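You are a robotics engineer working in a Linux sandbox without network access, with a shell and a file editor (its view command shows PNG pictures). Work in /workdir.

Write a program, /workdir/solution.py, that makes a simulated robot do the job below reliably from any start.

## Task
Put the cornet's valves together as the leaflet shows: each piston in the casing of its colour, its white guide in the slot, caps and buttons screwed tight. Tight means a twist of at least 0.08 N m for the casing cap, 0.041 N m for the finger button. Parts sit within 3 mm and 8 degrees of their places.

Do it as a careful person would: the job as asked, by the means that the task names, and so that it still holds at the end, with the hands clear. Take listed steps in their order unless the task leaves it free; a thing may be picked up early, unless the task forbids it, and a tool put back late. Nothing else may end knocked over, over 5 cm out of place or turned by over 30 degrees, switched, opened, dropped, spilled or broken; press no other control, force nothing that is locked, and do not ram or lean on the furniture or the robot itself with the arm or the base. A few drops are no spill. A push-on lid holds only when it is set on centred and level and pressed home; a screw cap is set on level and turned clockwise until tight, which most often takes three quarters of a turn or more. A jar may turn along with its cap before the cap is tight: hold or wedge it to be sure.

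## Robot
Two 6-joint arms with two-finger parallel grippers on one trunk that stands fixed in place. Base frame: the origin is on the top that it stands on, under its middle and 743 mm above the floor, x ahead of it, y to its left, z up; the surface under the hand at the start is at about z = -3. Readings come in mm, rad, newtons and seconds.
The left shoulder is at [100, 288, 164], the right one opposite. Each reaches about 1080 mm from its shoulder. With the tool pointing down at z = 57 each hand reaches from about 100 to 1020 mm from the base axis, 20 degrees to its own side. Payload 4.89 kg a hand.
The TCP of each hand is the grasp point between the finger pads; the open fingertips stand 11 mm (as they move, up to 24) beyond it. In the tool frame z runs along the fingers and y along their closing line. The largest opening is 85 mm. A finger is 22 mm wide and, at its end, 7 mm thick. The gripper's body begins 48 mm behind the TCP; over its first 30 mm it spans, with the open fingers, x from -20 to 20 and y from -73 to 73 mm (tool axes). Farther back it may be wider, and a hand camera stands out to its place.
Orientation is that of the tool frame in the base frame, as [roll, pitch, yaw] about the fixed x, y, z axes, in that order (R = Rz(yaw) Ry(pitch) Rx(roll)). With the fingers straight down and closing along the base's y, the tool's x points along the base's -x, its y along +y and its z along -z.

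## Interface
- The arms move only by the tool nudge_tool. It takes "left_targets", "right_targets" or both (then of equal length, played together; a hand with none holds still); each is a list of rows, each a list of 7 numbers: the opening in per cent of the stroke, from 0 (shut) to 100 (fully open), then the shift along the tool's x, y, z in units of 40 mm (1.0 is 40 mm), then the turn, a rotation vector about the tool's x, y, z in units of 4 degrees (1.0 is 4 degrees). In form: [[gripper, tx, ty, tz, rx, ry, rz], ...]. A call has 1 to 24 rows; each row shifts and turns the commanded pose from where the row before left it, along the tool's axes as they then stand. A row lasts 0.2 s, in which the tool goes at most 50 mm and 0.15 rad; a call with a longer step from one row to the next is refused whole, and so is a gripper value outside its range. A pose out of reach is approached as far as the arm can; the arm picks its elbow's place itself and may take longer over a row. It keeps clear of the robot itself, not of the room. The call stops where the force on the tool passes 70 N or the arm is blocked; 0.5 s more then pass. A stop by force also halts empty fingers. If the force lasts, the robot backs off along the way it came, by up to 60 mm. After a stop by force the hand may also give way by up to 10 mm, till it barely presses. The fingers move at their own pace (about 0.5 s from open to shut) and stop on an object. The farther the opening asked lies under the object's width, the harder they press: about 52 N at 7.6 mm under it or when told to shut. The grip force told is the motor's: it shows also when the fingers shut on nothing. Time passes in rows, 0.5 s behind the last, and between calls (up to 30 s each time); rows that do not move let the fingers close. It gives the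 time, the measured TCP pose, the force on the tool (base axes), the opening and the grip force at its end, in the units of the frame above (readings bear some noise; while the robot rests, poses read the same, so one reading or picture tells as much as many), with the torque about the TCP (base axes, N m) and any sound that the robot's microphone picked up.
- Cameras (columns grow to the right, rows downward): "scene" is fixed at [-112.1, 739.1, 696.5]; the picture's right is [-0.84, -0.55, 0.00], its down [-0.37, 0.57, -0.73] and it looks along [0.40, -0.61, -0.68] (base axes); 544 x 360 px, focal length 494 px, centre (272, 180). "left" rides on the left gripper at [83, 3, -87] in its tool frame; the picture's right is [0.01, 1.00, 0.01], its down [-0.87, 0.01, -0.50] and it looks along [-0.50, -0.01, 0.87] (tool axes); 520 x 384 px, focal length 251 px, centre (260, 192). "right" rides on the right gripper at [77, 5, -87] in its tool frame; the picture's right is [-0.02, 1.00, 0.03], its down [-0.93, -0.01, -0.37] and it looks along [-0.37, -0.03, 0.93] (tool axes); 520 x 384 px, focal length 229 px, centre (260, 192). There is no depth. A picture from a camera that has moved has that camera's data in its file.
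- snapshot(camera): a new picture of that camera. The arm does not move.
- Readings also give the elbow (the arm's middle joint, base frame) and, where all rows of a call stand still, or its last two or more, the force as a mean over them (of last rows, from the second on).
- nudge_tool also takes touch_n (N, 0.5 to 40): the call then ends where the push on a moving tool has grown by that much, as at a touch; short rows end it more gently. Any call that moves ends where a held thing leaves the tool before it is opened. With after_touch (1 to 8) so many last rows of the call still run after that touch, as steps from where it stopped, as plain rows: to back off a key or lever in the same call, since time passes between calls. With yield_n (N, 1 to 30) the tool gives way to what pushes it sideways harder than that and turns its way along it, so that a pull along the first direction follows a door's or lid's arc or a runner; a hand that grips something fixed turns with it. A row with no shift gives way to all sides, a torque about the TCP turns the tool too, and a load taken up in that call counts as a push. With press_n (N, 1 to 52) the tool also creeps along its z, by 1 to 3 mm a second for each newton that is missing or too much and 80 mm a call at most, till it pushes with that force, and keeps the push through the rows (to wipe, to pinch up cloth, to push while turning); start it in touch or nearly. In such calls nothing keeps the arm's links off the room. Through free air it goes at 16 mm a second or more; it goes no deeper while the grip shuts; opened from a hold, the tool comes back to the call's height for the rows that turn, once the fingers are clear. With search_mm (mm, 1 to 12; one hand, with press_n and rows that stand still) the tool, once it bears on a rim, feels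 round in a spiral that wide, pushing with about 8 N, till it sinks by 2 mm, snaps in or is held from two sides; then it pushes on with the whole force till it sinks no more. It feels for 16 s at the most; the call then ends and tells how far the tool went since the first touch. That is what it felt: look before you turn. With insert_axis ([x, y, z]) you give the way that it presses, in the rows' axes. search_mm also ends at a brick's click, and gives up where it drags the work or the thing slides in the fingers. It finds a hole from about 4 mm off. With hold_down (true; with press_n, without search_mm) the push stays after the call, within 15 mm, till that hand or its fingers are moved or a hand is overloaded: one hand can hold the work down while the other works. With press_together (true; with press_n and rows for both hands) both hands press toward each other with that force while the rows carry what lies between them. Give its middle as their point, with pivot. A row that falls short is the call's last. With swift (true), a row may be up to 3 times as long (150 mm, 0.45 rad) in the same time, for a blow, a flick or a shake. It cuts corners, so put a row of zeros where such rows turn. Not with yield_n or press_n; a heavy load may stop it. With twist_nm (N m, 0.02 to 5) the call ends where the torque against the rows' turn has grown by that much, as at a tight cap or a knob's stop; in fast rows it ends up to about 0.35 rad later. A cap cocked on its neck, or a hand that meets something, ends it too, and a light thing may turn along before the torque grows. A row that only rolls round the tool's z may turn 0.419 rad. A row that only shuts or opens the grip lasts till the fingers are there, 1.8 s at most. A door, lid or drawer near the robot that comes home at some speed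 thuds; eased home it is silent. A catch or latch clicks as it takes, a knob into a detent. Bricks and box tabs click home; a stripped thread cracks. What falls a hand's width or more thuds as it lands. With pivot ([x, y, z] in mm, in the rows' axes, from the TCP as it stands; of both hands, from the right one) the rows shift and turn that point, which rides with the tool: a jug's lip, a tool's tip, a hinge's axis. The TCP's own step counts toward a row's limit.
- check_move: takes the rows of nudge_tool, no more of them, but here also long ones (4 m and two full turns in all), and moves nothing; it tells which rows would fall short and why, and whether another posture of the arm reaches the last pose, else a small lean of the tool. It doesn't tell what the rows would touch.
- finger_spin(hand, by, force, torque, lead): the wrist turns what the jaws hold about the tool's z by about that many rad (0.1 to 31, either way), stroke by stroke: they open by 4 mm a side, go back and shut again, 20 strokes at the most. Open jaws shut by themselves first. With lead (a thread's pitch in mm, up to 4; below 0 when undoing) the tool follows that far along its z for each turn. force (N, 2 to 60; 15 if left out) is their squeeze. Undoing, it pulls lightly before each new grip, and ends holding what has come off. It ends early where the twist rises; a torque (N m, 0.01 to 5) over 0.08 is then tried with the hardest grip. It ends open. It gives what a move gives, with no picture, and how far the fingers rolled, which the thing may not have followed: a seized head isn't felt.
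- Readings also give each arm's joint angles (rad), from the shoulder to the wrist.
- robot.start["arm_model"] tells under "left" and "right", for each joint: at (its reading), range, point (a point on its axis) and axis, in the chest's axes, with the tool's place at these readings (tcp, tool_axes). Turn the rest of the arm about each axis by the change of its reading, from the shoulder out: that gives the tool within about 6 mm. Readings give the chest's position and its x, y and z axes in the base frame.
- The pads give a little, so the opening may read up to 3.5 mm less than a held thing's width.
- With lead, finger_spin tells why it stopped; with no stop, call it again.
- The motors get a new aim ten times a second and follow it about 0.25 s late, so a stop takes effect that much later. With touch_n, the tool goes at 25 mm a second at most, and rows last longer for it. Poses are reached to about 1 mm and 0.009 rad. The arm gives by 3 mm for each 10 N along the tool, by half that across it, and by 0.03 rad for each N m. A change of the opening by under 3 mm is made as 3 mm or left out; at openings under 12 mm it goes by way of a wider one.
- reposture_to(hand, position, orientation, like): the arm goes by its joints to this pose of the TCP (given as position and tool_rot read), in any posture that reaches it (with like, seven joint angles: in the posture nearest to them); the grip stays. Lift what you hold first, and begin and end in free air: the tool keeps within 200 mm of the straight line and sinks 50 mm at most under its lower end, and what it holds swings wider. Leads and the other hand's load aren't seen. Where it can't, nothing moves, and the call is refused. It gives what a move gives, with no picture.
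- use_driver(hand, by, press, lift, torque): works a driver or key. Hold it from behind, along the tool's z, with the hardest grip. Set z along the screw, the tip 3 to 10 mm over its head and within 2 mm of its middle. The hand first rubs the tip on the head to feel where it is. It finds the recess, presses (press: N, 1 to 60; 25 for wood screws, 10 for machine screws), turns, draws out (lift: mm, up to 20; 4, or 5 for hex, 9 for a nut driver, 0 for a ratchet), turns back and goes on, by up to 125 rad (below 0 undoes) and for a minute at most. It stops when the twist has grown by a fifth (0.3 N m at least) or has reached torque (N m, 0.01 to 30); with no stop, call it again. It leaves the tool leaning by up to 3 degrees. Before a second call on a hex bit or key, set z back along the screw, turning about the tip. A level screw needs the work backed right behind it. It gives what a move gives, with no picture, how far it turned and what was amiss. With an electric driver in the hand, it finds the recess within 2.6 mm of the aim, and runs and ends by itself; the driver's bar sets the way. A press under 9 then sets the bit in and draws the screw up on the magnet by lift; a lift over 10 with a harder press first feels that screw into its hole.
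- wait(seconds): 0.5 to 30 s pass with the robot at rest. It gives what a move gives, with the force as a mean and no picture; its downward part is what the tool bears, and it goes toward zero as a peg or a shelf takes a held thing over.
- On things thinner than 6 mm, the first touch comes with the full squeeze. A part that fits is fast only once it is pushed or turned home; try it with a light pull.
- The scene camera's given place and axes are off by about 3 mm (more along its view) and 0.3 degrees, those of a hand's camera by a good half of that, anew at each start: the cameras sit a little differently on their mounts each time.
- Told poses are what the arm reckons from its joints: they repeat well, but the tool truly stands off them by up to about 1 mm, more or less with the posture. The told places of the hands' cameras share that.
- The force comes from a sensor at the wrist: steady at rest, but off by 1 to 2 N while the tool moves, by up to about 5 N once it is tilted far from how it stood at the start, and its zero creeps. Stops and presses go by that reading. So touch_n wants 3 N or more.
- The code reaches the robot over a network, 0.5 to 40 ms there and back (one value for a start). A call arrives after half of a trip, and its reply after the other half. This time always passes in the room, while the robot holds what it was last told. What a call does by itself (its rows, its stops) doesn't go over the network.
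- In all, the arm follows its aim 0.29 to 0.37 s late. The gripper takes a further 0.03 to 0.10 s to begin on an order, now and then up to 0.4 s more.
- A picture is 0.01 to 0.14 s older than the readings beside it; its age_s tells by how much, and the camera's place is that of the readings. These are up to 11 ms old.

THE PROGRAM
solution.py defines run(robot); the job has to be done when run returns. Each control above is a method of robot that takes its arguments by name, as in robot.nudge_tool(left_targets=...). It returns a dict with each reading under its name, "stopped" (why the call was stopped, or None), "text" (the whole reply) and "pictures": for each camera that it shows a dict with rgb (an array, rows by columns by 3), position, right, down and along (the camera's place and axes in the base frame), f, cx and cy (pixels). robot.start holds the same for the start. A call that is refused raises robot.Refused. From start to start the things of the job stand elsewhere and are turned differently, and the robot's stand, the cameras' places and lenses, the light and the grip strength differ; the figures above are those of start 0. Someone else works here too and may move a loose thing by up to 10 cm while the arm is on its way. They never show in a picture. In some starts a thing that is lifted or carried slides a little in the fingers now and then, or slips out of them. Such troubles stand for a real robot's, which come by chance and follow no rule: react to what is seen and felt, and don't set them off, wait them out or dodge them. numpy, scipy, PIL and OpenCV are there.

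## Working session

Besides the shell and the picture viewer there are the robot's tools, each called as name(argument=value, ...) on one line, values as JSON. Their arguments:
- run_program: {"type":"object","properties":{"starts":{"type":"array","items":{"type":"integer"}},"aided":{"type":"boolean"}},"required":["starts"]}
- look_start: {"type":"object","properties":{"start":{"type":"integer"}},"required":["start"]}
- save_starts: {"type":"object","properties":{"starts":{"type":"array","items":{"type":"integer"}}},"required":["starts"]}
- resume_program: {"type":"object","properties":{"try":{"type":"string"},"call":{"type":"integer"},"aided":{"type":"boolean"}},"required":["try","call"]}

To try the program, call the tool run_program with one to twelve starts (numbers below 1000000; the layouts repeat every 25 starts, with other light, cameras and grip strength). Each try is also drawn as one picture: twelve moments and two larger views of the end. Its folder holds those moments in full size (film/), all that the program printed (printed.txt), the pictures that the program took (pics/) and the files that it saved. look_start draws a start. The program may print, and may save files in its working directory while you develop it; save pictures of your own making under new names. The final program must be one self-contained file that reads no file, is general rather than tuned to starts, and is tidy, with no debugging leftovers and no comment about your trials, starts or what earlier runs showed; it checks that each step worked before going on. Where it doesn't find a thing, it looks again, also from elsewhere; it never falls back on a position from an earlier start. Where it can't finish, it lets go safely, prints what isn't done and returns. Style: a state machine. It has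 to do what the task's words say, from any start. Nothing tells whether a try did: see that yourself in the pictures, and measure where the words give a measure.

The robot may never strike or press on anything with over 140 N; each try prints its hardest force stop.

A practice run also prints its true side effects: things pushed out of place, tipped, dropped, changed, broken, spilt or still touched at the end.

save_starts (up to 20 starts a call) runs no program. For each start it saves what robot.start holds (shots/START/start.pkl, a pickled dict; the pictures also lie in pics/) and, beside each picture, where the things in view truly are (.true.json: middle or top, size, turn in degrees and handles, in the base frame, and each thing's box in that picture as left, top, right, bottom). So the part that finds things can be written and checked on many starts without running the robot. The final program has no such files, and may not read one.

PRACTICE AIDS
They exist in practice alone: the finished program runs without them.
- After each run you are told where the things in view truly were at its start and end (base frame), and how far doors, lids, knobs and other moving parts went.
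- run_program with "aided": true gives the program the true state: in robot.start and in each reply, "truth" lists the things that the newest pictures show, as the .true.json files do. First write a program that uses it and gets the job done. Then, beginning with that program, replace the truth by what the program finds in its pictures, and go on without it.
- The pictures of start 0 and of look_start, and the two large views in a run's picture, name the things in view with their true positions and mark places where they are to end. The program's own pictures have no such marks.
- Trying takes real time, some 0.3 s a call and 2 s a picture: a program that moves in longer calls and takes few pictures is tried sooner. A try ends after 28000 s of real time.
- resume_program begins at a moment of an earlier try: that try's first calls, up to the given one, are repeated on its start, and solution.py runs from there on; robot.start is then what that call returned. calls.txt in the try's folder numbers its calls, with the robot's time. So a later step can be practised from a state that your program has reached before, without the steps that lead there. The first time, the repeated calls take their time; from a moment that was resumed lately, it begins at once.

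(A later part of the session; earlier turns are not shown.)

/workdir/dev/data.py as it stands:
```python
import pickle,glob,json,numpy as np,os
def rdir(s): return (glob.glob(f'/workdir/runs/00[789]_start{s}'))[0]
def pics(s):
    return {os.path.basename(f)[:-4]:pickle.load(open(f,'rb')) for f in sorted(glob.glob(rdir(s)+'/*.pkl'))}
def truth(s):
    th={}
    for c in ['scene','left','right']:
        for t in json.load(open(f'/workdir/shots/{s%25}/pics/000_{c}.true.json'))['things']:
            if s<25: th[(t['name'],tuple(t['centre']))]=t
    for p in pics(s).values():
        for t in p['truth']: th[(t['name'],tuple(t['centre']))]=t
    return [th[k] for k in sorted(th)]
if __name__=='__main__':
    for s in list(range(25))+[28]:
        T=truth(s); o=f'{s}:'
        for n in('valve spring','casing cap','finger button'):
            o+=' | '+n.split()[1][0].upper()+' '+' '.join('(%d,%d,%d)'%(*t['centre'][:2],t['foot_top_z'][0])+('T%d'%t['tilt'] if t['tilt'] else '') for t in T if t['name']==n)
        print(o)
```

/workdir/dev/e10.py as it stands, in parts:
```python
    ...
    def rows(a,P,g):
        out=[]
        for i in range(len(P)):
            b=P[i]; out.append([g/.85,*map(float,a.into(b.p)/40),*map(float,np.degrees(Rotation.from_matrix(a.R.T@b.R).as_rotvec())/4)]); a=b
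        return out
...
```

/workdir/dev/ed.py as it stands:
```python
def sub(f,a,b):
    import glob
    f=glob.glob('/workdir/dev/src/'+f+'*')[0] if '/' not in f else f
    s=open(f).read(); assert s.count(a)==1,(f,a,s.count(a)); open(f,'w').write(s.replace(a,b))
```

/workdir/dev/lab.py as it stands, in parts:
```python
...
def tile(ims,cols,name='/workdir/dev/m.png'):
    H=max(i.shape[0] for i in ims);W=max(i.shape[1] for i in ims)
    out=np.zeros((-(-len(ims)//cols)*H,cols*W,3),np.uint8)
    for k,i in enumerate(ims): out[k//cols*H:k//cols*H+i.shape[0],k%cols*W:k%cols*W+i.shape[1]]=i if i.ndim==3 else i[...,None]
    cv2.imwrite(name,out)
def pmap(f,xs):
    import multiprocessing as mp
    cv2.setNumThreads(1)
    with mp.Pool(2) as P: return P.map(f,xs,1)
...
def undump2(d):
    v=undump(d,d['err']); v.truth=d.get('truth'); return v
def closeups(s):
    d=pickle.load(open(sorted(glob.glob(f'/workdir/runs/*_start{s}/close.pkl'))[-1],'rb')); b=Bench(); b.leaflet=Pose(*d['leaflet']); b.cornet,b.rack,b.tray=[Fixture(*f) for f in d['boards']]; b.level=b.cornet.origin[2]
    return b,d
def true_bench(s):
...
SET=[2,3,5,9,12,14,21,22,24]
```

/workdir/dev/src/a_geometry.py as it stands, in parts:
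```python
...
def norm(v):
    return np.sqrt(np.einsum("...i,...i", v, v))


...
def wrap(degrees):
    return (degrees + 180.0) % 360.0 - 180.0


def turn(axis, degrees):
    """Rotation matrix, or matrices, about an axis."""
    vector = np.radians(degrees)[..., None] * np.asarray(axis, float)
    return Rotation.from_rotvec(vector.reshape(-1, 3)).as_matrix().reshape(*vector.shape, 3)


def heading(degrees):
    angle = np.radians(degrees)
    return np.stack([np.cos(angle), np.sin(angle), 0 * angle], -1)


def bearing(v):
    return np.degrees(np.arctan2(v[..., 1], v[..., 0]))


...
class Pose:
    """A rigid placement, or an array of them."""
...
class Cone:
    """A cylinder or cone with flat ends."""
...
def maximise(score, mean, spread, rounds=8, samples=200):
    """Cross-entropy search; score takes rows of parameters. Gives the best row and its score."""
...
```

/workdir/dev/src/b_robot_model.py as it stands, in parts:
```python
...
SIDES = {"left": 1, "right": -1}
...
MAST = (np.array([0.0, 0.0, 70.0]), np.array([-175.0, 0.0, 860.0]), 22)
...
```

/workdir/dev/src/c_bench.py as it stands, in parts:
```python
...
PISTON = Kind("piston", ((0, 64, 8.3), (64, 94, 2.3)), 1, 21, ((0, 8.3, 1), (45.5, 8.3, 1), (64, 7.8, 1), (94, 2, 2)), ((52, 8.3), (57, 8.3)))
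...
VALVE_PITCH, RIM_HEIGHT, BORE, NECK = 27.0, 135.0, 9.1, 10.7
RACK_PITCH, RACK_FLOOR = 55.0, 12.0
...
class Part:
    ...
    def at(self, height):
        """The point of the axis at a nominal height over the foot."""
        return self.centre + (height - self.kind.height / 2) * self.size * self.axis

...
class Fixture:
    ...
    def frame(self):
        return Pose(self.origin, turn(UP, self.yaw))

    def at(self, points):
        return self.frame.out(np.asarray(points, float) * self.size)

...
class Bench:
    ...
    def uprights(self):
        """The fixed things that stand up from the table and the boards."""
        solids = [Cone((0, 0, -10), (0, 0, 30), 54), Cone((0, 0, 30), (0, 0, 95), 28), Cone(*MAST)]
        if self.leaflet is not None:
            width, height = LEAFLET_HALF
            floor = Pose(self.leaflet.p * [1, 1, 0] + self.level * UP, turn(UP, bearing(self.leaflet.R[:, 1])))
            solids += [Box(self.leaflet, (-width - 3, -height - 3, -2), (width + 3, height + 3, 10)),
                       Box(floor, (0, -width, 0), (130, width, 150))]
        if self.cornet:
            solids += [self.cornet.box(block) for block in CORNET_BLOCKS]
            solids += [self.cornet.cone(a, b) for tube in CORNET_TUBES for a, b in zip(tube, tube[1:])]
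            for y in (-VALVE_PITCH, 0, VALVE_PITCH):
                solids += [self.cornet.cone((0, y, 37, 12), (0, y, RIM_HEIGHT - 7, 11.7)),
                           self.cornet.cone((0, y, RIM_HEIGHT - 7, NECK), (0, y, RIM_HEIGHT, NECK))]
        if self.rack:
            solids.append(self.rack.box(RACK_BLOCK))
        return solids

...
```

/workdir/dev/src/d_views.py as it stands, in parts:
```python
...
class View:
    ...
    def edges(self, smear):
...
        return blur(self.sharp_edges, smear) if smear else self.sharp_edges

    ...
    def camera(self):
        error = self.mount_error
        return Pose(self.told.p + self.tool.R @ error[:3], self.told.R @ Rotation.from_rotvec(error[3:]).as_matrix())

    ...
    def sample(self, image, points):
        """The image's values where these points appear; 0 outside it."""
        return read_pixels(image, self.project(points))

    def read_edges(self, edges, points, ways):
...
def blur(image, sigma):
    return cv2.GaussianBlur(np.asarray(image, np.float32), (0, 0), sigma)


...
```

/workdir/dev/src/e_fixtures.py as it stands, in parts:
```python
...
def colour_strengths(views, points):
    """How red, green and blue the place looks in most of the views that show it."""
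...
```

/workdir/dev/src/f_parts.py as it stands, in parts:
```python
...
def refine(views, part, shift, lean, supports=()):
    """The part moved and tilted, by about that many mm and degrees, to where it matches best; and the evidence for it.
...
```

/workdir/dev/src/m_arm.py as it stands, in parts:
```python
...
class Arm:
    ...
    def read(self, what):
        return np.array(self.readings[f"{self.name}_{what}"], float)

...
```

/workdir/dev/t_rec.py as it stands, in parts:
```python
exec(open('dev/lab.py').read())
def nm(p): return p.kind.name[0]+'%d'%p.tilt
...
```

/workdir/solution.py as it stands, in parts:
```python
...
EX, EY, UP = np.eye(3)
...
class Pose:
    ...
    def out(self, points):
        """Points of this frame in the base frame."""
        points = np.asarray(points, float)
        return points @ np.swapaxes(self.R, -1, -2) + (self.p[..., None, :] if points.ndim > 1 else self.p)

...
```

View /workdir/dev/m.png

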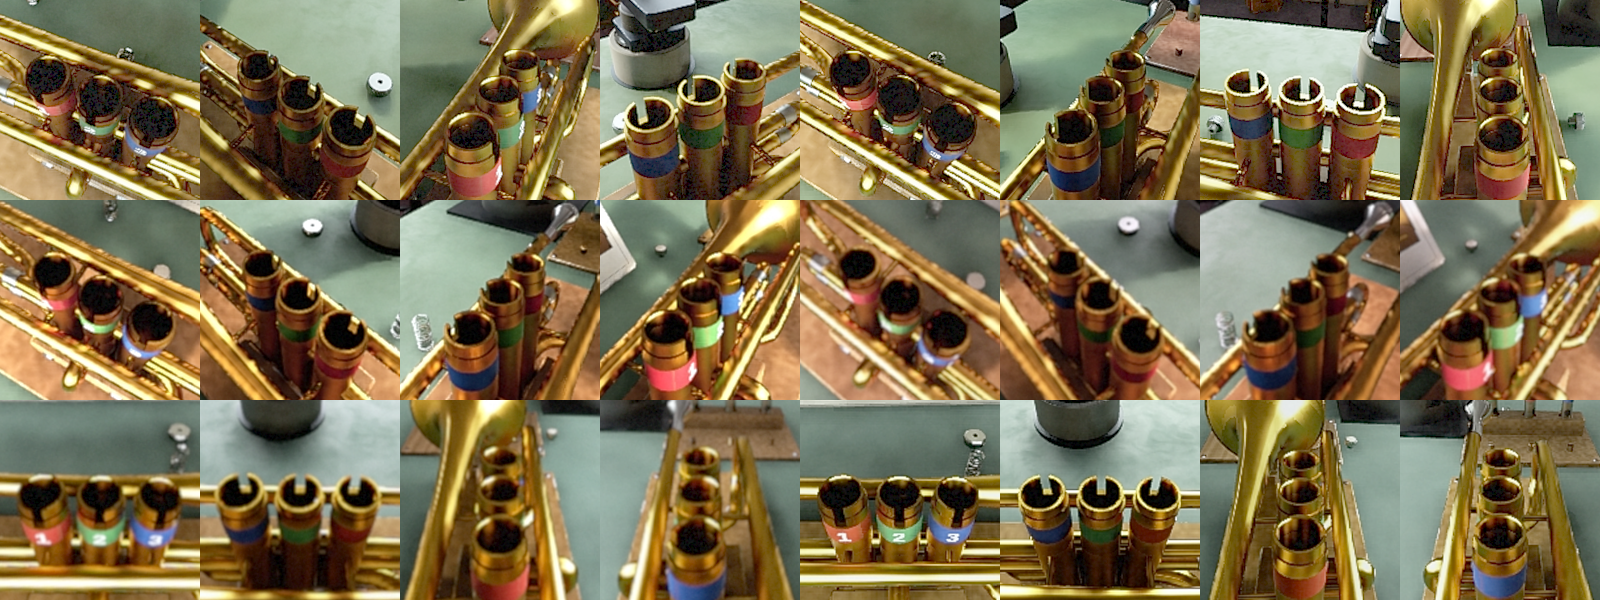

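```bash
cd /workdir && python - <<'E'
exec(open('/workdir/dev/ed.py').read())
sub('c_',"[Cone((0, 0, -10), (0, 0, 30), 54), Cone((0, 0, 30), (0, 0, 95), 28), Cone(*MAST)]","[Cone((0, 0, -10), (0, 0, 100), 54), Cone(*MAST)]")
E
cat > dev/t.py <<'E'
exec(open('dev/lab.py').read())
def rimfit(views,cornet,mode):
    ring=heading(np.r_[-160:161:10]); Y=np.outer((-1,0,1),EY)[:,None]*VALVE_PITCH
    def score(rows,ims,d):
        F=Pose(rows[:,:3],turn(UP,rows[:,3])); tot=0
        for v,im in zip(views,ims):
            f=lambda r,h=0:v.sample(im,F.out((Y+r*ring+h*UP).reshape(-1,3)*rows[:,4,None,None]))
            if mode==0: tot=tot+np.tanh((f(BORE+d)-f(BORE-d))/.5).mean(1)
            if mode==1: m=f(9.9); tot=tot+(np.tanh((m-f(9.9-.8-d))/.5)+np.tanh((m-f(9.9+.8+d))/.5)).mean(1)/2
            if mode==2:
                P=F.out(np.concatenate([(Y+r*ring).reshape(-1,3) for r in(9.0,10.8)])*rows[:,4,None,None]); W=np.tile(np.cross(UP,ring),(6,1))@cornet.frame.R.T
                tot=tot+v.read_edges(v.edges(0 if d<1 else 2),P,W)[0].mean(1)+.5*np.tanh((f(BORE+d)-f(BORE-d))/.5).mean(1)
        return tot/len(views)-.02*(rows[:,3]-cornet.yaw)**2
    best=[*cornet.at((0,0,RIM_HEIGHT)),cornet.yaw,cornet.size]
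    for d,sp in((1.5,1),(.6,.25)):
        ims=[blur(v.shade,d*.8) for v in views]; best,sc=maximise(lambda r:score(r,ims,d),best,sp*np.array([2,2,3,.5,.015]),6,150)
    return best,sc
def one(s):
    b,d=closeups(s); t=true_bench(s); P=np.array([p.centre for p in t.parts if p.kind is PISTON]); k=norm(P[:,None]-P).max()/110; out=[]
    V={h:[undump2(x) for x in d['casings'][h]] for h in SIDES}
    for mode in range(3):
        r=[rimfit(V[h],b.cornet,mode) for h in SIDES]; j=[rimfit([v for i,v in enumerate(V[h]) if i!=n],b.cornet,mode)[0]-r[m][0] for m,h in enumerate(SIDES) for n in range(3)]
        m=(r[0][0]+r[1][0])/2; out.append(np.r_[(r[0][0]-r[1][0])*[1,1,1,1,100],np.sqrt(np.mean(np.square(j),0))[:3],(m[:2]-b.cornet.origin[:2]),(m[2]-t.level)/m[4],100*(m[4]-k),100*(m[4]-b.size),min(r[0][1],r[1][1])])
    return out
O=np.array(pmap(one,SET)); print('L-R xyz yaw k | jack xyz | vs board xy | rim h, k-true, k-board, score')
for m in range(3): print(O[:,m].mean(0),'\n',O[:,m].std(0))
E
OMP_NUM_THREADS=1 python dev/t.py
```

```text
L-R xyz yaw k | jack xyz | vs board xy | rim h, k-true, k-board, score
[ -0.12  -0.27   0.17  -0.04  -0.15   0.05   0.05   0.05  -0.31   0.36 134.47  -1.34  -0.89   0.73] 
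 [0.34 0.34 0.23 0.15 0.61 0.01 0.02 0.02 0.66 0.26 0.57 0.83 0.67 0.03]
[ -0.1   -0.31   0.14  -0.06  -0.16   0.09   0.05   0.08  -0.43   0.39 133.48  -0.54  -0.09   0.47] 
 [0.33 0.31 0.24 0.11 0.38 0.04 0.02 0.02 0.65 0.24 0.3  0.65 0.52 0.05]
[ -0.13  -0.27   0.19  -0.08  -0.12   0.07   0.05   0.06  -0.29   0.37 134.7   -1.45  -1.01   0.9 ] 
 [0.31 0.32 0.23 0.11 0.48 0.03 0.02 0.01 0.64 0.25 0.49 0.81 0.6  0.04]
```

```bash
cd /workdir && cat > dev/t.py <<'E'
exec(open('dev/lab.py').read())
def one(s):
    b,d=closeups(s); out=[]
    for t,vs in d['parts']:
        if 'piston' not in t['name']: continue
        vs=[undump2(x) for x in vs]; c=min(b.rack.at([(x,0,RACK_FLOOR+47) for x in(-55,0,55)]),key=lambda c:norm(c-t['centre']))
        p,sc=refine(vs,Part(PISTON,b.size,c),2,1); A=np.zeros((2,70,80,2)); g=t['yaw']-90
        for v in vs:
            W=np.log(v.rgb.min(-1)+12.).astype(np.float32); ref=np.median(v.sample(W,p.at(55)+8*b.size*heading(bearing(v.camera.p-p.centre)+np.arange(-70,70,5))))
            for j,r in enumerate((8.3,10.2)):
                az=g+np.arange(-40,40); P=p.at(np.linspace(66,45,70)[:,None,None])+r*b.size*heading(az); w=(np.abs(wrap(az-bearing(v.camera.p-p.centre)))<55)+0*P[...,0]
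                A[j]+=np.dstack([(v.sample(W,P)-ref)*w,w])
        out.append((A,np.r_[p.centre-t['centre'],c-t['centre'],p.tilt,sc],colour_strengths(vs,p.at(np.arange(49,62,2)[:,None])),t['name']))
    return out
O=sum(pmap(one,SET),[]); A=sum(o[0] for o in O); D=np.array([o[1] for o in O]); print(D.mean(0),D.std(0),D.min(0),D.max(0),sep='\n'); print(' '.join(o[3][0]+str(o[2].round(1)) for o in O))
tile([cv2.resize(np.clip(a[...,0]/a[...,1]*200+30,0,255).astype(np.uint8),None,fx=5,fy=5) for a in A],2)
E
OMP_NUM_THREADS=1 python dev/t.py
```

```text
[ 0.39 -0.24  0.02  0.49  0.43 -0.27  0.88 39.31]
[0.42 0.76 0.49 0.69 1.16 0.94 0.65 9.9 ]
[-0.49 -1.79 -0.95 -0.76 -2.3  -1.65  0.07 16.54]
[ 1.19  0.87  1.07  2.07  2.59  1.81  2.53 59.66]
r[0. 0. 0.] g[0.  0.4 0. ] b[0.  0.  0.4] r[0. 0. 0.] g[0. 0. 0.] b[0.  0.  0.5] r[0. 0. 0.] g[0.  0.3 0. ] b[0.  0.  0.6] r[0.6 0.  0. ] g[0. 0. 0.] b[0. 0. 0.] r[0. 0. 0.] g[0. 0. 0.] b[0.  0.  0.4] r[0. 0. 0.] g[0.  0.4 0. ] b[0.  0.  0.3] r[0.6 0.  0. ] g[0.  0.5 0. ] b[0.  0.  0.5] r[0. 0. 0.] g[0.  0.3 0. ] b[0.  0.  0.2] r[0.6 0.  0. ] g[0.  0.1 0. ] b[0.  0.  0.6]
```

View /workdir/dev/m.png

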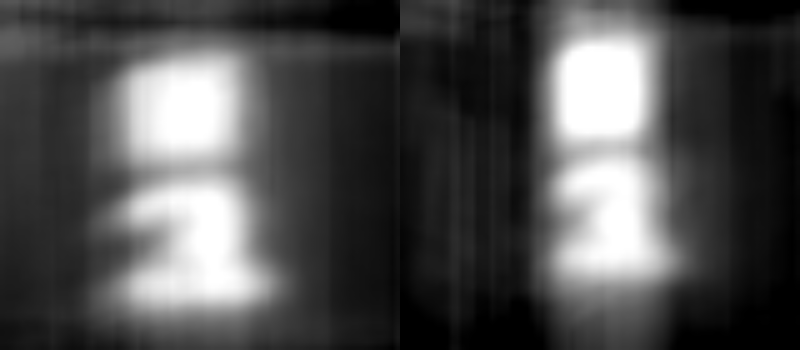

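```bash
cd /workdir && ls dev dev/src && wc -l dev/src/*.py && cat dev/src/a_geometry.py dev/src/b_robot_model.py
```

```text
dev:
aid.py
ba.py
boards.pkl
cal.pkl
data.py
e1.py
e10.py
e11.py
e12.py
e13.py
e2.py
e3.py
e4.py
e5.py
e6.py
e7.py
e8.py
e9.py
ed.py
fake.py
geo.py
kin.py
lab.py
layouts.txt
m.png
mos.py
overlay.py
src
t.py
t2.py
t_ba.py
t_boards.py
t_det.py
t_rec.py
tab.py
tab2.py
v.py
xlib.py

dev/src:
a_geometry.py
b_robot_model.py
c_bench.py
d_views.py
e_fixtures.py
f_parts.py
m_arm.py
  183 dev/src/a_geometry.py
   88 dev/src/b_robot_model.py
  167 dev/src/c_bench.py
  114 dev/src/d_views.py
  222 dev/src/e_fixtures.py
  116 dev/src/f_parts.py
  263 dev/src/m_arm.py
 1153 total
"""Puts the three valves of a cornet together: springs, pistons, caps, finger buttons.

Lengths are in mm and in the base frame. Measures of the cornet and its parts are nominal; they are
multiplied by the size factor that is measured on the cornet. The state machine is at the end.
"""
import functools
import itertools
import math
from dataclasses import dataclass, field, replace

import cv2
import numpy as np
from scipy import ndimage
from scipy.optimize import least_squares
from scipy.sparse.csgraph import dijkstra
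from scipy.spatial.transform import Rotation

# ---------------------------------------------------------------------------------------- geometry

EX, EY, UP = np.eye(3)
POINTING_DOWN = np.diag([-1.0, 1.0, -1.0])


def norm(v):
    return np.sqrt(np.einsum("...i,...i", v, v))


def dot(a, b):
    return np.einsum("...i,...i", a, b)


def unit(v):
    v = np.asarray(v, float)
    return v / np.maximum(norm(v), 1e-9)[..., None]


def wrap(degrees):
    return (degrees + 180.0) % 360.0 - 180.0


def turn(axis, degrees):
    """Rotation matrix, or matrices, about an axis."""
    vector = np.radians(degrees)[..., None] * np.asarray(axis, float)
    return Rotation.from_rotvec(vector.reshape(-1, 3)).as_matrix().reshape(*vector.shape, 3)


def heading(degrees):
    angle = np.radians(degrees)
    return np.stack([np.cos(angle), np.sin(angle), 0 * angle], -1)


def bearing(v):
    return np.degrees(np.arctan2(v[..., 1], v[..., 0]))


def angle_between(a, b):
    return np.degrees(np.arccos(np.clip(dot(unit(a), unit(b)), -1, 1)))


def across(axis):
    """Two unit vectors at right angles to an axis and to each other."""
    first = unit(np.cross(axis, [0.31, 0.52, 0.43]))
    return first, np.cross(axis, first)


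def tool_axes(yaw, pitch=0.0, roll=0.0):
    """The tool pointing down, its camera looking toward yaw; pitch tips the fingers that way."""
    return turn(UP, yaw) @ turn(-EY, pitch) @ turn(EX, roll) @ POINTING_DOWN


@dataclass(frozen=True)
class Pose:
    """A rigid placement, or an array of them."""
    p: np.ndarray
    R: np.ndarray

    def __getitem__(self, index):
        return Pose(self.p[index], self.R[index])

    def __len__(self):
        return len(self.p)

    @staticmethod
    def stack(poses):
        return Pose(np.concatenate([q.p.reshape(-1, 3) for q in poses]),
                    np.concatenate([q.R.reshape(-1, 3, 3) for q in poses]))

    @staticmethod
    def putting(local, target, axes):
        """The pose with these axes that puts a point of its own frame on the target."""
        p = target - np.einsum("...ij,...j", axes, np.asarray(local, float))
        return Pose(p, np.broadcast_to(axes, (*p.shape, 3)).copy())

    def shifted(self, by):
        return Pose.putting(np.zeros(3), self.p + by, self.R)

    def backed(self, distance):
        return self.shifted(-distance * self.R[..., 2])

    def out(self, points):
        """Points of this frame in the base frame."""
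        points = np.asarray(points, float)
        return points @ np.swapaxes(self.R, -1, -2) + (self.p[..., None, :] if points.ndim > 1 else self.p)

    def into(self, points):
        return (points - self.p) @ self.R


def line_between(a, b, step=20.0, step_degrees=6.0):
    """Poses along the straight way from a to b, without a."""
    spin = Rotation.from_matrix(a.R.T @ b.R).as_rotvec()
    count = max(1, math.ceil(norm(b.p - a.p) / step), math.ceil(math.degrees(norm(spin)) / step_degrees))
    share = np.arange(1, count + 1)[:, None] / count
    return Pose(a.p + share * (b.p - a.p), a.R @ Rotation.from_rotvec(share * spin).as_matrix())


class Box:
    def __init__(self, frame, low, high):
        low, high = np.asarray(low, float), np.asarray(high, float)
        self.frame = Pose(frame.out((low + high) / 2), frame.R)
        self.half = (high - low) / 2
        self.hull = frame.out(list(itertools.product(*zip(low, high))))

    def distance(self, points):
        over = np.abs(self.frame.into(points)) - self.half
        return norm(np.maximum(over, 0)) + np.minimum(over.max(-1), 0)


class Cone:
    """A cylinder or cone with flat ends."""

    def __init__(self, start, end, radius, end_radius=None):
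        self.start, end = np.asarray(start, float), np.asarray(end, float)
        self.axis, self.length = unit(end - self.start), norm(end - self.start)
        self.radius = radius
        end_radius = radius if end_radius is None else end_radius
        self.slope = (end_radius - radius) / self.length
        ring = heading(np.arange(0, 360, 22.5))[:, :2] @ np.array(across(self.axis))
        self.hull = np.r_[self.start + radius * ring, end + end_radius * ring]

    def distance(self, points):
        offset = points - self.start
        along = offset @ self.axis
        radial = np.sqrt(np.maximum(dot(offset, offset) - along ** 2, 0))
        side = (radial - self.radius - self.slope * np.clip(along, 0, self.length)) / math.hypot(1, self.slope)
        ends = np.maximum(-along, along - self.length)
        return np.hypot(np.maximum(side, 0), np.maximum(ends, 0)) + np.minimum(np.maximum(side, ends), 0)


def distance_to(solids, points, far=90.0):
    """Distance of each point from the nearest solid, exact up to far."""
    flat = points.reshape(-1, 3)
    x, y, z = np.ascontiguousarray(flat.T)
    nearest = np.full(len(flat), far)
    for solid in solids:
        low, high = solid.hull.min(0) - far, solid.hull.max(0) + far
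        near = np.flatnonzero((z < high[2]) & (z > low[2]) & (x > low[0]) & (x < high[0]) & (y > low[1]) & (y < high[1]))
        if len(near):
            nearest[near] = np.minimum(nearest[near], solid.distance(flat[near]))
    return nearest.reshape(points.shape[:-1])


def distance_to_segment(points, start, end):
    way = end - start
    share = np.clip(dot(points - start, way) / dot(way, way), 0, 1)
    return norm(points - start - share[..., None] * way)


def maximise(score, mean, spread, rounds=8, samples=200):
    """Cross-entropy search; score takes rows of parameters. Gives the best row and its score."""
    rng = np.random.default_rng(0)
    mean, root = np.array(mean, float), np.diag(np.array(spread, float))
    best, best_score = mean, -np.inf
    for _ in range(rounds):
        rows = mean + rng.standard_normal((samples, len(mean))) @ root.T
        rows[0], rows[1] = mean, best
        scores = score(rows)
        order = np.argsort(-scores)[:max(8, samples // 10)]
        best, best_score = rows[order[0]], scores[order[0]]
        offsets = rows[order] - (mean + rows[order].mean(0)) / 2
        mean = rows[order].mean(0)
        root = np.linalg.cholesky(0.9 * offsets.T @ offsets / len(order) + 0.1 * root @ root.T + 1e-12 * np.eye(len(mean)))
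    return best, float(best_score)


# ------------------------------------------------------------------------------------- robot model

SIDES = {"left": 1, "right": -1}
UPPER_ARM, FOREARM, WRIST_ASIDE, WRIST_LINK, TOOL_LENGTH = 425.0, 392.0, 134.0, 100.0, 242.0
JOINT_LOW = np.array([-2.9, -1.6, 0.3, -1.1, 0.35, -3.0])
JOINT_HIGH = np.array([2.9, 1.9, 2.82, 4.7, 2.8, 3.0])
JOINT_STEP = math.radians(0.1)
FULL_OPENING = 85.0
PAD_HALF_WIDTH = 11.0
MAST = (np.array([0.0, 0.0, 70.0]), np.array([-175.0, 0.0, 860.0]), 22)
CAMERA_PLACE = np.array([80.0, 3.0, -87.0])


def arm_base(side):
    return np.array([60.0, 420.0 * side, 164.0])


def joint_angles(side, tool):
    """Inverse kinematics with the elbow up; NaN where a pose is out of reach."""
    z, x = tool.R[..., 2], tool.R[..., 0]
    wrist = tool.p - TOOL_LENGTH * z - arm_base(side)
    with np.errstate(invalid="ignore"):
        swing = bearing(wrist) + side * np.degrees(np.arcsin(WRIST_ASIDE / norm(wrist[..., :2])))
        ahead = heading(swing)
        inward = -side * np.cross(UP, ahead)
        link = unit(side * np.cross(inward, z))
        reach = wrist - WRIST_LINK * link
        a, c = dot(reach, ahead), reach[..., 2]
        elbow = np.arccos((a * a + c * c - UPPER_ARM ** 2 - FOREARM ** 2) / (2 * UPPER_ARM * FOREARM))
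    shoulder = np.arctan2(a, c) - np.arctan2(FOREARM * np.sin(elbow), UPPER_ARM + FOREARM * np.cos(elbow))
    bend = shoulder + elbow - np.arctan2(-link[..., 2], dot(link, ahead))
    roll = -side * np.arctan2(dot(np.cross(-link, x), z), dot(-link, x))
    return np.stack([-side * np.radians(swing), shoulder, elbow, bend, np.arccos(np.clip(dot(z, inward), -1, 1)), roll], -1)


def arm_shape(side, joints):
    """Forward kinematics: the tool's pose, and the links as (start, end, radius) from the base out."""
    swing, shoulder, elbow, bend, tip, roll = np.moveaxis(joints[..., None], -2, 0)
    ahead = heading(np.degrees(-side * swing[..., 0]))
    inward = -side * np.cross(UP, ahead)
    base = arm_base(side) + 0 * ahead
    knee = base + UPPER_ARM * (np.sin(shoulder) * ahead + np.cos(shoulder) * UP)
    cuff = knee + FOREARM * (np.sin(shoulder + elbow) * ahead + np.cos(shoulder + elbow) * UP)
    link = np.cos(shoulder + elbow - bend) * ahead - np.sin(shoulder + elbow - bend) * UP
    wrist = cuff + WRIST_ASIDE * inward + WRIST_LINK * link
    z = np.cos(tip) * inward + np.sin(tip) * side * np.cross(link, inward)
    x = -np.cos(roll) * link + side * np.sin(roll) * np.cross(z, link)
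    links = [(base - 170 * UP, base + 20 * UP, 62), (base + 38 * inward, base + 158 * inward, 52),
             (base + 138 * inward, knee + 138 * inward, 55), (knee + 27 * inward, knee + 150 * inward, 58),
             (knee + 7 * inward, cuff + 7 * inward, 45), (cuff - 13 * inward, cuff + 127 * inward, 50),
             (wrist - 120 * link, wrist, 42), (wrist - 20 * z, wrist + 70 * z, 42)]
    return Pose(wrist + TOOL_LENGTH * z, np.stack([x, np.cross(z, x), z], -1)), links


def fingertip(opening):
    """How far the fingertips stand beyond the TCP."""
    return math.sqrt(57.15 ** 2 - (opening / 2 - 5.1) ** 2) - 32.2


def beads(start, end, radius, count):
    """Spheres (x, y, z, radius) along a line."""
    share = np.linspace(0, 1, count)[:, None]
    centres = np.asarray(start, float)[..., None, :] * (1 - share) + np.asarray(end, float)[..., None, :] * share
    return np.concatenate([centres, np.full((*centres.shape[:-1], 1), float(radius))], -1)


def finger_pieces(opening):
    """The convex pieces of both fingers, each as spheres in the tool frame; the pads come first."""
    y, tip = opening / 2, fingertip(opening)
    pad = [beads((-11, y + back, tip - up), (11, y + back, tip - up), 0, 3 if up else 5)
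           for back in (0, 7.3) for up in (0, 8, 18, 36)]
    pad_back = [beads((x, y + 9, tip - 11), (x, y + 10, tip - 40), 4.5, 4) for x in (-5, 5)]
    knuckle = [beads((x, y + 10, tip - 43), (x, y + 25, tip - 48), 7, 2) for x in (-8, 8)]
    outer = [beads((x, y + 25, tip - 48), (x, 52 + y / 3, -66 - y / 3), 8, 4) for x in (-7, 7)]
    inner = [beads((x, y + 8, tip - 44), (x, 13, -80), 7, 3) for x in (-13, 13)]
    return [np.concatenate(piece) * [1, sign, 1, 1] for piece in (pad, pad_back, knuckle, outer, inner) for sign in (1, -1)]


HAND_BODY = np.concatenate([
    beads((0, -24, -70), (0, 24, -70), 22, 3), beads((0, 0, -108), (0, 0, -135), 41, 2),
    beads((-41, -5, -98), (-41, 5, -110), 19, 2), beads((45, 0, -104), (55, 0, -102), 16, 2),
    beads((80, -10, -101), (80, 14, -101), 26, 2)])


def hand_spheres(opening):
    return np.concatenate([*finger_pieces(opening), HAND_BODY])
```

```bash
cd /workdir && cat dev/src/c_bench.py dev/src/d_views.py
```

```text
# ------------------------------------------------------------------------------ things on the bench

@dataclass(frozen=True)
class Kind:
    name: str
    sections: tuple         # (from, to, radius) along the axis, from the foot
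    held_by: int            # the section that the fingers take for fitting
    bite: float             # how far the fingertips then reach below the part's top
    rings: tuple            # (height, radius, weight) of the circles that show as edges
    plain: tuple = ()       # (height, radius) of circles on faces without any edge

    @property
    def height(self):
        return self.sections[-1][1]

    @property
    def widest(self):
        return max(self.sections, key=lambda section: section[2])


SPRING = Kind("spring", ((0, 36, 7.4),), 0, 11, ((0, 7.3, 1), (36, 7.3, 1)))
PISTON = Kind("piston", ((0, 64, 8.3), (64, 94, 2.3)), 1, 21, ((0, 8.3, 1), (45.5, 8.3, 1), (64, 7.8, 1), (94, 2, 2)), ((52, 8.3), (57, 8.3)))
CAP = Kind("cap", ((0, 10, 12.6),), 0, 7.5, ((0, 12.6, 1), (0, 10.7, 0.5), (8, 12.6, 0.6), (10, 10.7, 1), (10, 2.6, 3)), ((10, 6.7),))
BUTTON = Kind("button", ((0, 6, 4.2), (6, 14, 8.5)), 1, 8.5, ((0, 4.1, 1), (0, 2, 1), (6, 8.4, 1), (14, 7.6, 1.3)), ((14, 3.5),))
SMALL_KINDS = (SPRING, CAP, BUTTON)
COLOURS = ("red", "green", "blue")

VALVE_PITCH, RIM_HEIGHT, BORE, NECK = 27.0, 135.0, 9.1, 10.7
RACK_PITCH, RACK_FLOOR = 55.0, 12.0
CORNET_BOARD = ((-60, -180, 0), (60, 180, 12))
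RACK_BOARD = ((-95, -93, 0), (95, 37, 8))
TRAY_BOARD = ((-95, -65, 0), (95, 65, 8))
CORNET_BLOCKS = (((-29, -45, 11), (29, 45, 37)), ((20, -128, 11), (48, -112, 85)))
RACK_PEGS, TRAY_PEGS = ((-60, 4.5, 13),), ((30, 9.3, 3), (-30, 4.5, 10))    # rows of three: y, radius, height
RACK_BLOCK = ((-80, -16, 7), (80, 16, 35))
CORNET_TUBES = (
    ((-24, 178, 97, 13), (-24, 165, 97, 12), (-24, 150, 97, 7), (-24, -122, 97, 6), (-24, -141, 87, 6),
     (-24, -147, 67, 6), (-24, -140, 47, 6), (-24, -122, 38, 6), (-24, -85, 38, 6), (0, -55, 40, 6), (0, -38, 42, 6)),
    ((0, -38, 62, 6), (0, -108, 62, 6), (0, -116, 71, 6), (0, -108, 80, 6), (0, -38, 80, 6)),
    ((0, 38, 62, 6), (0, 78, 62, 6), (0, 86, 71, 6), (0, 78, 80, 6), (0, 38, 80, 6)),
    ((-10, 0, 60, 6), (-32, 0, 60, 6), (-40, 0, 68, 6), (-32, 0, 77, 6), (-10, 0, 77, 6)),
    ((0, 38, 42, 6), (0, 58, 41, 6), (35, 88, 40, 6), (35, 112, 40, 6), (35, 130, 47, 6), (35, 137, 67, 6.5),
     (35, 130, 86, 6.5), (35, 112, 93, 6.5), (35, 0, 93, 8.5), (35, -70, 93, 11.5), (35, -110, 93, 15.5),
     (35, -140, 93, 22), (35, -161, 93, 31), (35, -174, 93, 42), (35, -184, 93, 59)))
LEAFLET_HALF = (210.0, 148.5)
BASE_FRAME = Pose(np.zeros(3), np.eye(3))
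UNEXPLORED = (((130, -150, 0), (390, 150, 190)), ((390, -400, 0), (760, 400, 270)))     # avoided until it is seen


@dataclass(frozen=True, eq=False)
class Part:
    kind: Kind
    size: float
    centre: np.ndarray
    axis: np.ndarray = field(default_factory=UP.copy)   # from the foot to the top
    colour: str = None
    guide: np.ndarray = None                            # the way that a piston's guide points

    def at(self, height):
        """The point of the axis at a nominal height over the foot."""
        return self.centre + (height - self.kind.height / 2) * self.size * self.axis

    @property
    def top(self):
        return self.at(self.kind.height)

    @property
    def tilt(self):
        return float(angle_between(self.axis, UP))

    def solids(self):
        return [Cone(self.at(low), self.at(high), radius * self.size) for low, high, radius in self.kind.sections]

    def spheres(self):
        return np.pad(np.concatenate([solid.hull[::2] for solid in self.solids()]), ((0, 0), (0, 1)))

    def seen_from(self, pose):
        guide = None if self.guide is None else self.guide @ pose.R
        return replace(self, centre=pose.into(self.centre), axis=self.axis @ pose.R, guide=guide)

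    def carried_by(self, pose):
        guide = None if self.guide is None else pose.R @ self.guide
        return replace(self, centre=pose.out(self.centre), axis=pose.R @ self.axis, guide=guide)


@dataclass(frozen=True)
class Fixture:
    """Something screwed to the table: its origin on the table, its turn and its size factor."""
    origin: np.ndarray
    yaw: float
    size: float = 1.0

    @property
    def frame(self):
        return Pose(self.origin, turn(UP, self.yaw))

    def at(self, points):
        return self.frame.out(np.asarray(points, float) * self.size)

    def box(self, corners):
        return Box(self.frame, *(np.array(corners, float) * self.size))

    def cone(self, start, end):
        return Cone(self.at(start[:3]), self.at(end[:3]), start[3] * self.size, end[3] * self.size)


class Bench:
    """What is known of the table and of everything that stands on it."""

    def __init__(self):
        self.level = -5.0
        self.leaflet = None     # pose of the printed face: x to the left, y up the sheet, z out of its back
        self.cornet = self.rack = self.tray = None
        self.parts = []

    @property
    def size(self):
        return self.cornet.size

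    def boards(self):
        boards = ((self.cornet, CORNET_BOARD), (self.rack, RACK_BOARD), (self.tray, TRAY_BOARD))
        return [fixture.box(corners) for fixture, corners in boards if fixture]

    def uprights(self):
        """The fixed things that stand up from the table and the boards."""
        solids = [Cone((0, 0, -10), (0, 0, 100), 54), Cone(*MAST)]
        if self.leaflet is not None:
            width, height = LEAFLET_HALF
            floor = Pose(self.leaflet.p * [1, 1, 0] + self.level * UP, turn(UP, bearing(self.leaflet.R[:, 1])))
            solids += [Box(self.leaflet, (-width - 3, -height - 3, -2), (width + 3, height + 3, 10)),
                       Box(floor, (0, -width, 0), (130, width, 150))]
        if self.cornet:
            solids += [self.cornet.box(block) for block in CORNET_BLOCKS]
            solids += [self.cornet.cone(a, b) for tube in CORNET_TUBES for a, b in zip(tube, tube[1:])]
            for y in (-VALVE_PITCH, 0, VALVE_PITCH):
                solids += [self.cornet.cone((0, y, 37, 12), (0, y, RIM_HEIGHT - 7, 11.7)),
                           self.cornet.cone((0, y, RIM_HEIGHT - 7, NECK), (0, y, RIM_HEIGHT, NECK))]
        if self.rack:
            solids.append(self.rack.box(RACK_BLOCK))
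        return solids

    def pegs(self):
        """The pegs and screw heads on the boards."""
        solids = []
        for fixture, (low, high), rows in ((self.cornet, CORNET_BOARD, ()), (self.rack, RACK_BOARD, RACK_PEGS), (self.tray, TRAY_BOARD, TRAY_PEGS)):
            pegs = [(x, *row) for x in (-RACK_PITCH, 0, RACK_PITCH) for row in rows]
            pegs += [(x, y, 3.3, 2) for x in (low[0] + 7.5, high[0] - 7.5) for y in (low[1] + 7.5, high[1] - 7.5)]
            solids += [fixture.cone((x, y, high[2], r), (x, y, high[2] + height, r)) for x, y, r, height in pegs if fixture]
        return solids

    def fixed(self):
        table = Box(BASE_FRAME, (-900, -1500, -400), (1500, 1500, self.level))
        unexplored = [] if self.cornet else [Box(BASE_FRAME, *corners) for corners in UNEXPLORED]
        return [table] + self.boards() + self.uprights() + self.pegs() + unexplored

    def solids(self, without=None):
        return self.fixed() + [solid for part in self.parts if part is not without for solid in part.solids()]

    def floor(self, points):
        """Height of the table or the board under each point."""
        heights = np.full(points.shape[:-1], self.level)
        for board in self.boards():
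            on_it = (np.abs(board.frame.into(points))[..., :2] < board.half[:2]).all(-1)
            heights = np.where(on_it, self.level + 2 * board.half[2], heights)
        return heights


# ---------------------------------------------------------------------------------------- pictures

class View:
    """A picture of a hand camera. Its mount error is shared by all pictures of that camera."""

    def __init__(self, picture, tool, opening, mount_error, arms):
        self.rgb = np.ascontiguousarray(picture["rgb"], np.uint8)
        self.told = Pose(np.array(picture["position"], float), np.array([picture[key] for key in ("right", "down", "along")]).T)
        self.focal, self.middle = picture["f"], np.array([picture["cx"], picture["cy"]]) - 0.5
        self.tool, self.opening, self.mount_error, self.arms = tool, opening, mount_error, arms
        logs = np.log(self.rgb.astype(np.float32) + 12)
        self.shade = logs.mean(-1)
        self.tint = logs @ np.array([[0.707, 0.408], [-0.707, 0.408], [0, -0.816]], np.float32)

    def sharp_edges(self):
        colour = np.dstack([self.shade, 0.8 * blur(self.tint, 1)])
        tensor = edge_tensor(colour - 0.5 * blur(colour, 3), 0.6)
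        strength = tensor[..., :1] + tensor[..., 2:]
        scale = strength ** 2 + (0.025 + 2.2 * np.percentile(strength[:200], 30)) ** 2
        uu, uv, vv = np.moveaxis(blur(tensor * strength / scale, 2), -1, 0)
        tensor *= strength / (scale + 0.5 * blur(strength, 3)[..., None] ** 2)
        return np.dstack([tensor, uu + vv - np.hypot(uu - vv, 2 * uv), np.ones_like(uu)]) * self.clear_of()[..., None]

    @functools.lru_cache(48)
    def edges(self, smear):
        """For each pixel: its edge as a tensor of strength 0 to 1, how tangled the edges round it are, and 1 if it is free."""
        return blur(self.sharp_edges, smear) if smear else self.sharp_edges

    @property
    def camera(self):
        error = self.mount_error
        return Pose(self.told.p + self.tool.R @ error[:3], self.told.R @ Rotation.from_rotvec(error[3:]).as_matrix())

    def project(self, points):
        local = self.camera.into(points)
        return local[..., :2] / np.maximum(local[..., 2:], 1e-3) * self.focal + self.middle

    def sample(self, image, points):
        """The image's values where these points appear; 0 outside it."""
        return read_pixels(image, self.project(points))

    def read_edges(self, edges, points, ways):
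        """At each point: the strength of the edge along its way, that of any edge, and the map's other channels."""
        camera = self.camera
        x, y, z = np.moveaxis(camera.into(points), -1, 0).astype(np.float32)
        a, b, c = np.moveaxis(ways @ camera.R, -1, 0).astype(np.float32)
        u, v = a * z - x * c, b * z - y * c
        pixels = np.stack([x, y], -1) * (self.focal / np.maximum(z, 1))[..., None] + np.float32(self.middle)
        uu, uv, vv, *others = np.moveaxis(read_pixels(edges, pixels), -1, 0)
        return (uu * v * v - 2 * uv * u * v + vv * u * u) / (u * u + v * v + 1e-6), uu + vv, *others

    def covered(self, hulls, grow):
        """The pixels that convex things cover."""
        mask, camera = np.zeros(self.rgb.shape[:2], np.uint8), self.camera
        for hull in hulls:
            local = camera.into(hull)
            front, back = local[local[:, 2] > 8], local[local[:, 2] <= 8, None]
            if len(front):
                cut = front + (back - front) * (front[:, 2:] - 8) / (front[:, 2:] - back[..., 2:])
                local = np.r_[front, cut.reshape(-1, 3)]
                outline = cv2.convexHull(np.rint(local[:, :2] / local[:, 2:] * self.focal + self.middle).astype(np.int32))
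                cv2.fillConvexPoly(mask, outline, 1)
        return cv2.dilate(mask, disc(grow)) > 0

    def clear_of(self, solids=(), grow=2):
        """1 where neither the robot nor one of the solids is in the picture."""
        corners = np.array(list(itertools.product((-0.8, 0.8), repeat=3)))
        hand = [self.tool.out((piece[:, None, :3] + piece[:, None, 3:] * corners).reshape(-1, 3))
                for piece in finger_pieces(self.opening) + [HAND_BODY[:3]]]
        robot = self.covered(hand + [link.hull for link in self.arms], 5)
        return (~robot & ~self.covered([solid.hull for solid in solids], grow)).astype(np.float32)


def read_pixels(image, pixels):
    flat = np.clip(pixels.reshape(-1, 2), -9, 9999).astype(np.float32)
    rows = np.pad(flat, ((0, -len(flat) % 1024), (0, 0))).reshape(-1, 1024, 2)
    values = cv2.remap(image, rows, None, cv2.INTER_LINEAR)
    return values.reshape(-1, *image.shape[2:])[:len(flat)].reshape(pixels.shape[:-1] + image.shape[2:])


def edge_tensor(channels, sigma):
    """For each pixel, the direction of its edge as a tensor (uu, uv, vv) whose trace is the edge's strength."""
    dv, du = np.gradient(blur(channels, sigma).reshape(channels.shape), axis=(0, 1))
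    tensor = np.dstack([dot(du, du), dot(du, dv), dot(dv, dv)])
    return tensor / np.sqrt(tensor[..., :1] + tensor[..., 2:] + 1e-6)


def disc(radius):
    span = np.arange(-int(radius), int(radius) + 1)
    return (np.hypot(span, span[:, None]) <= radius + 0.3).astype(np.uint8)


def blur(image, sigma):
    return cv2.GaussianBlur(np.asarray(image, np.float32), (0, 0), sigma)


def grid(xs, ys, z=0.0):
    x, y = np.meshgrid(xs, ys, indexing="ij")
    return np.stack([x, y, np.full(x.shape, float(z))], -1)


def border(low, high, step):
    """Points round a rectangle, and the outward direction at each."""
    points, outward = [], []
    for axis, sign in itertools.product((0, 1), (-1, 1)):
        for along in np.arange(low[1 - axis] + step / 2, high[1 - axis], step):
            point = np.zeros(3)
            point[axis], point[1 - axis] = (high if sign > 0 else low)[axis], along
            points.append(point)
            outward.append(sign * np.eye(3)[axis])
    return np.array(points), np.array(outward)
```

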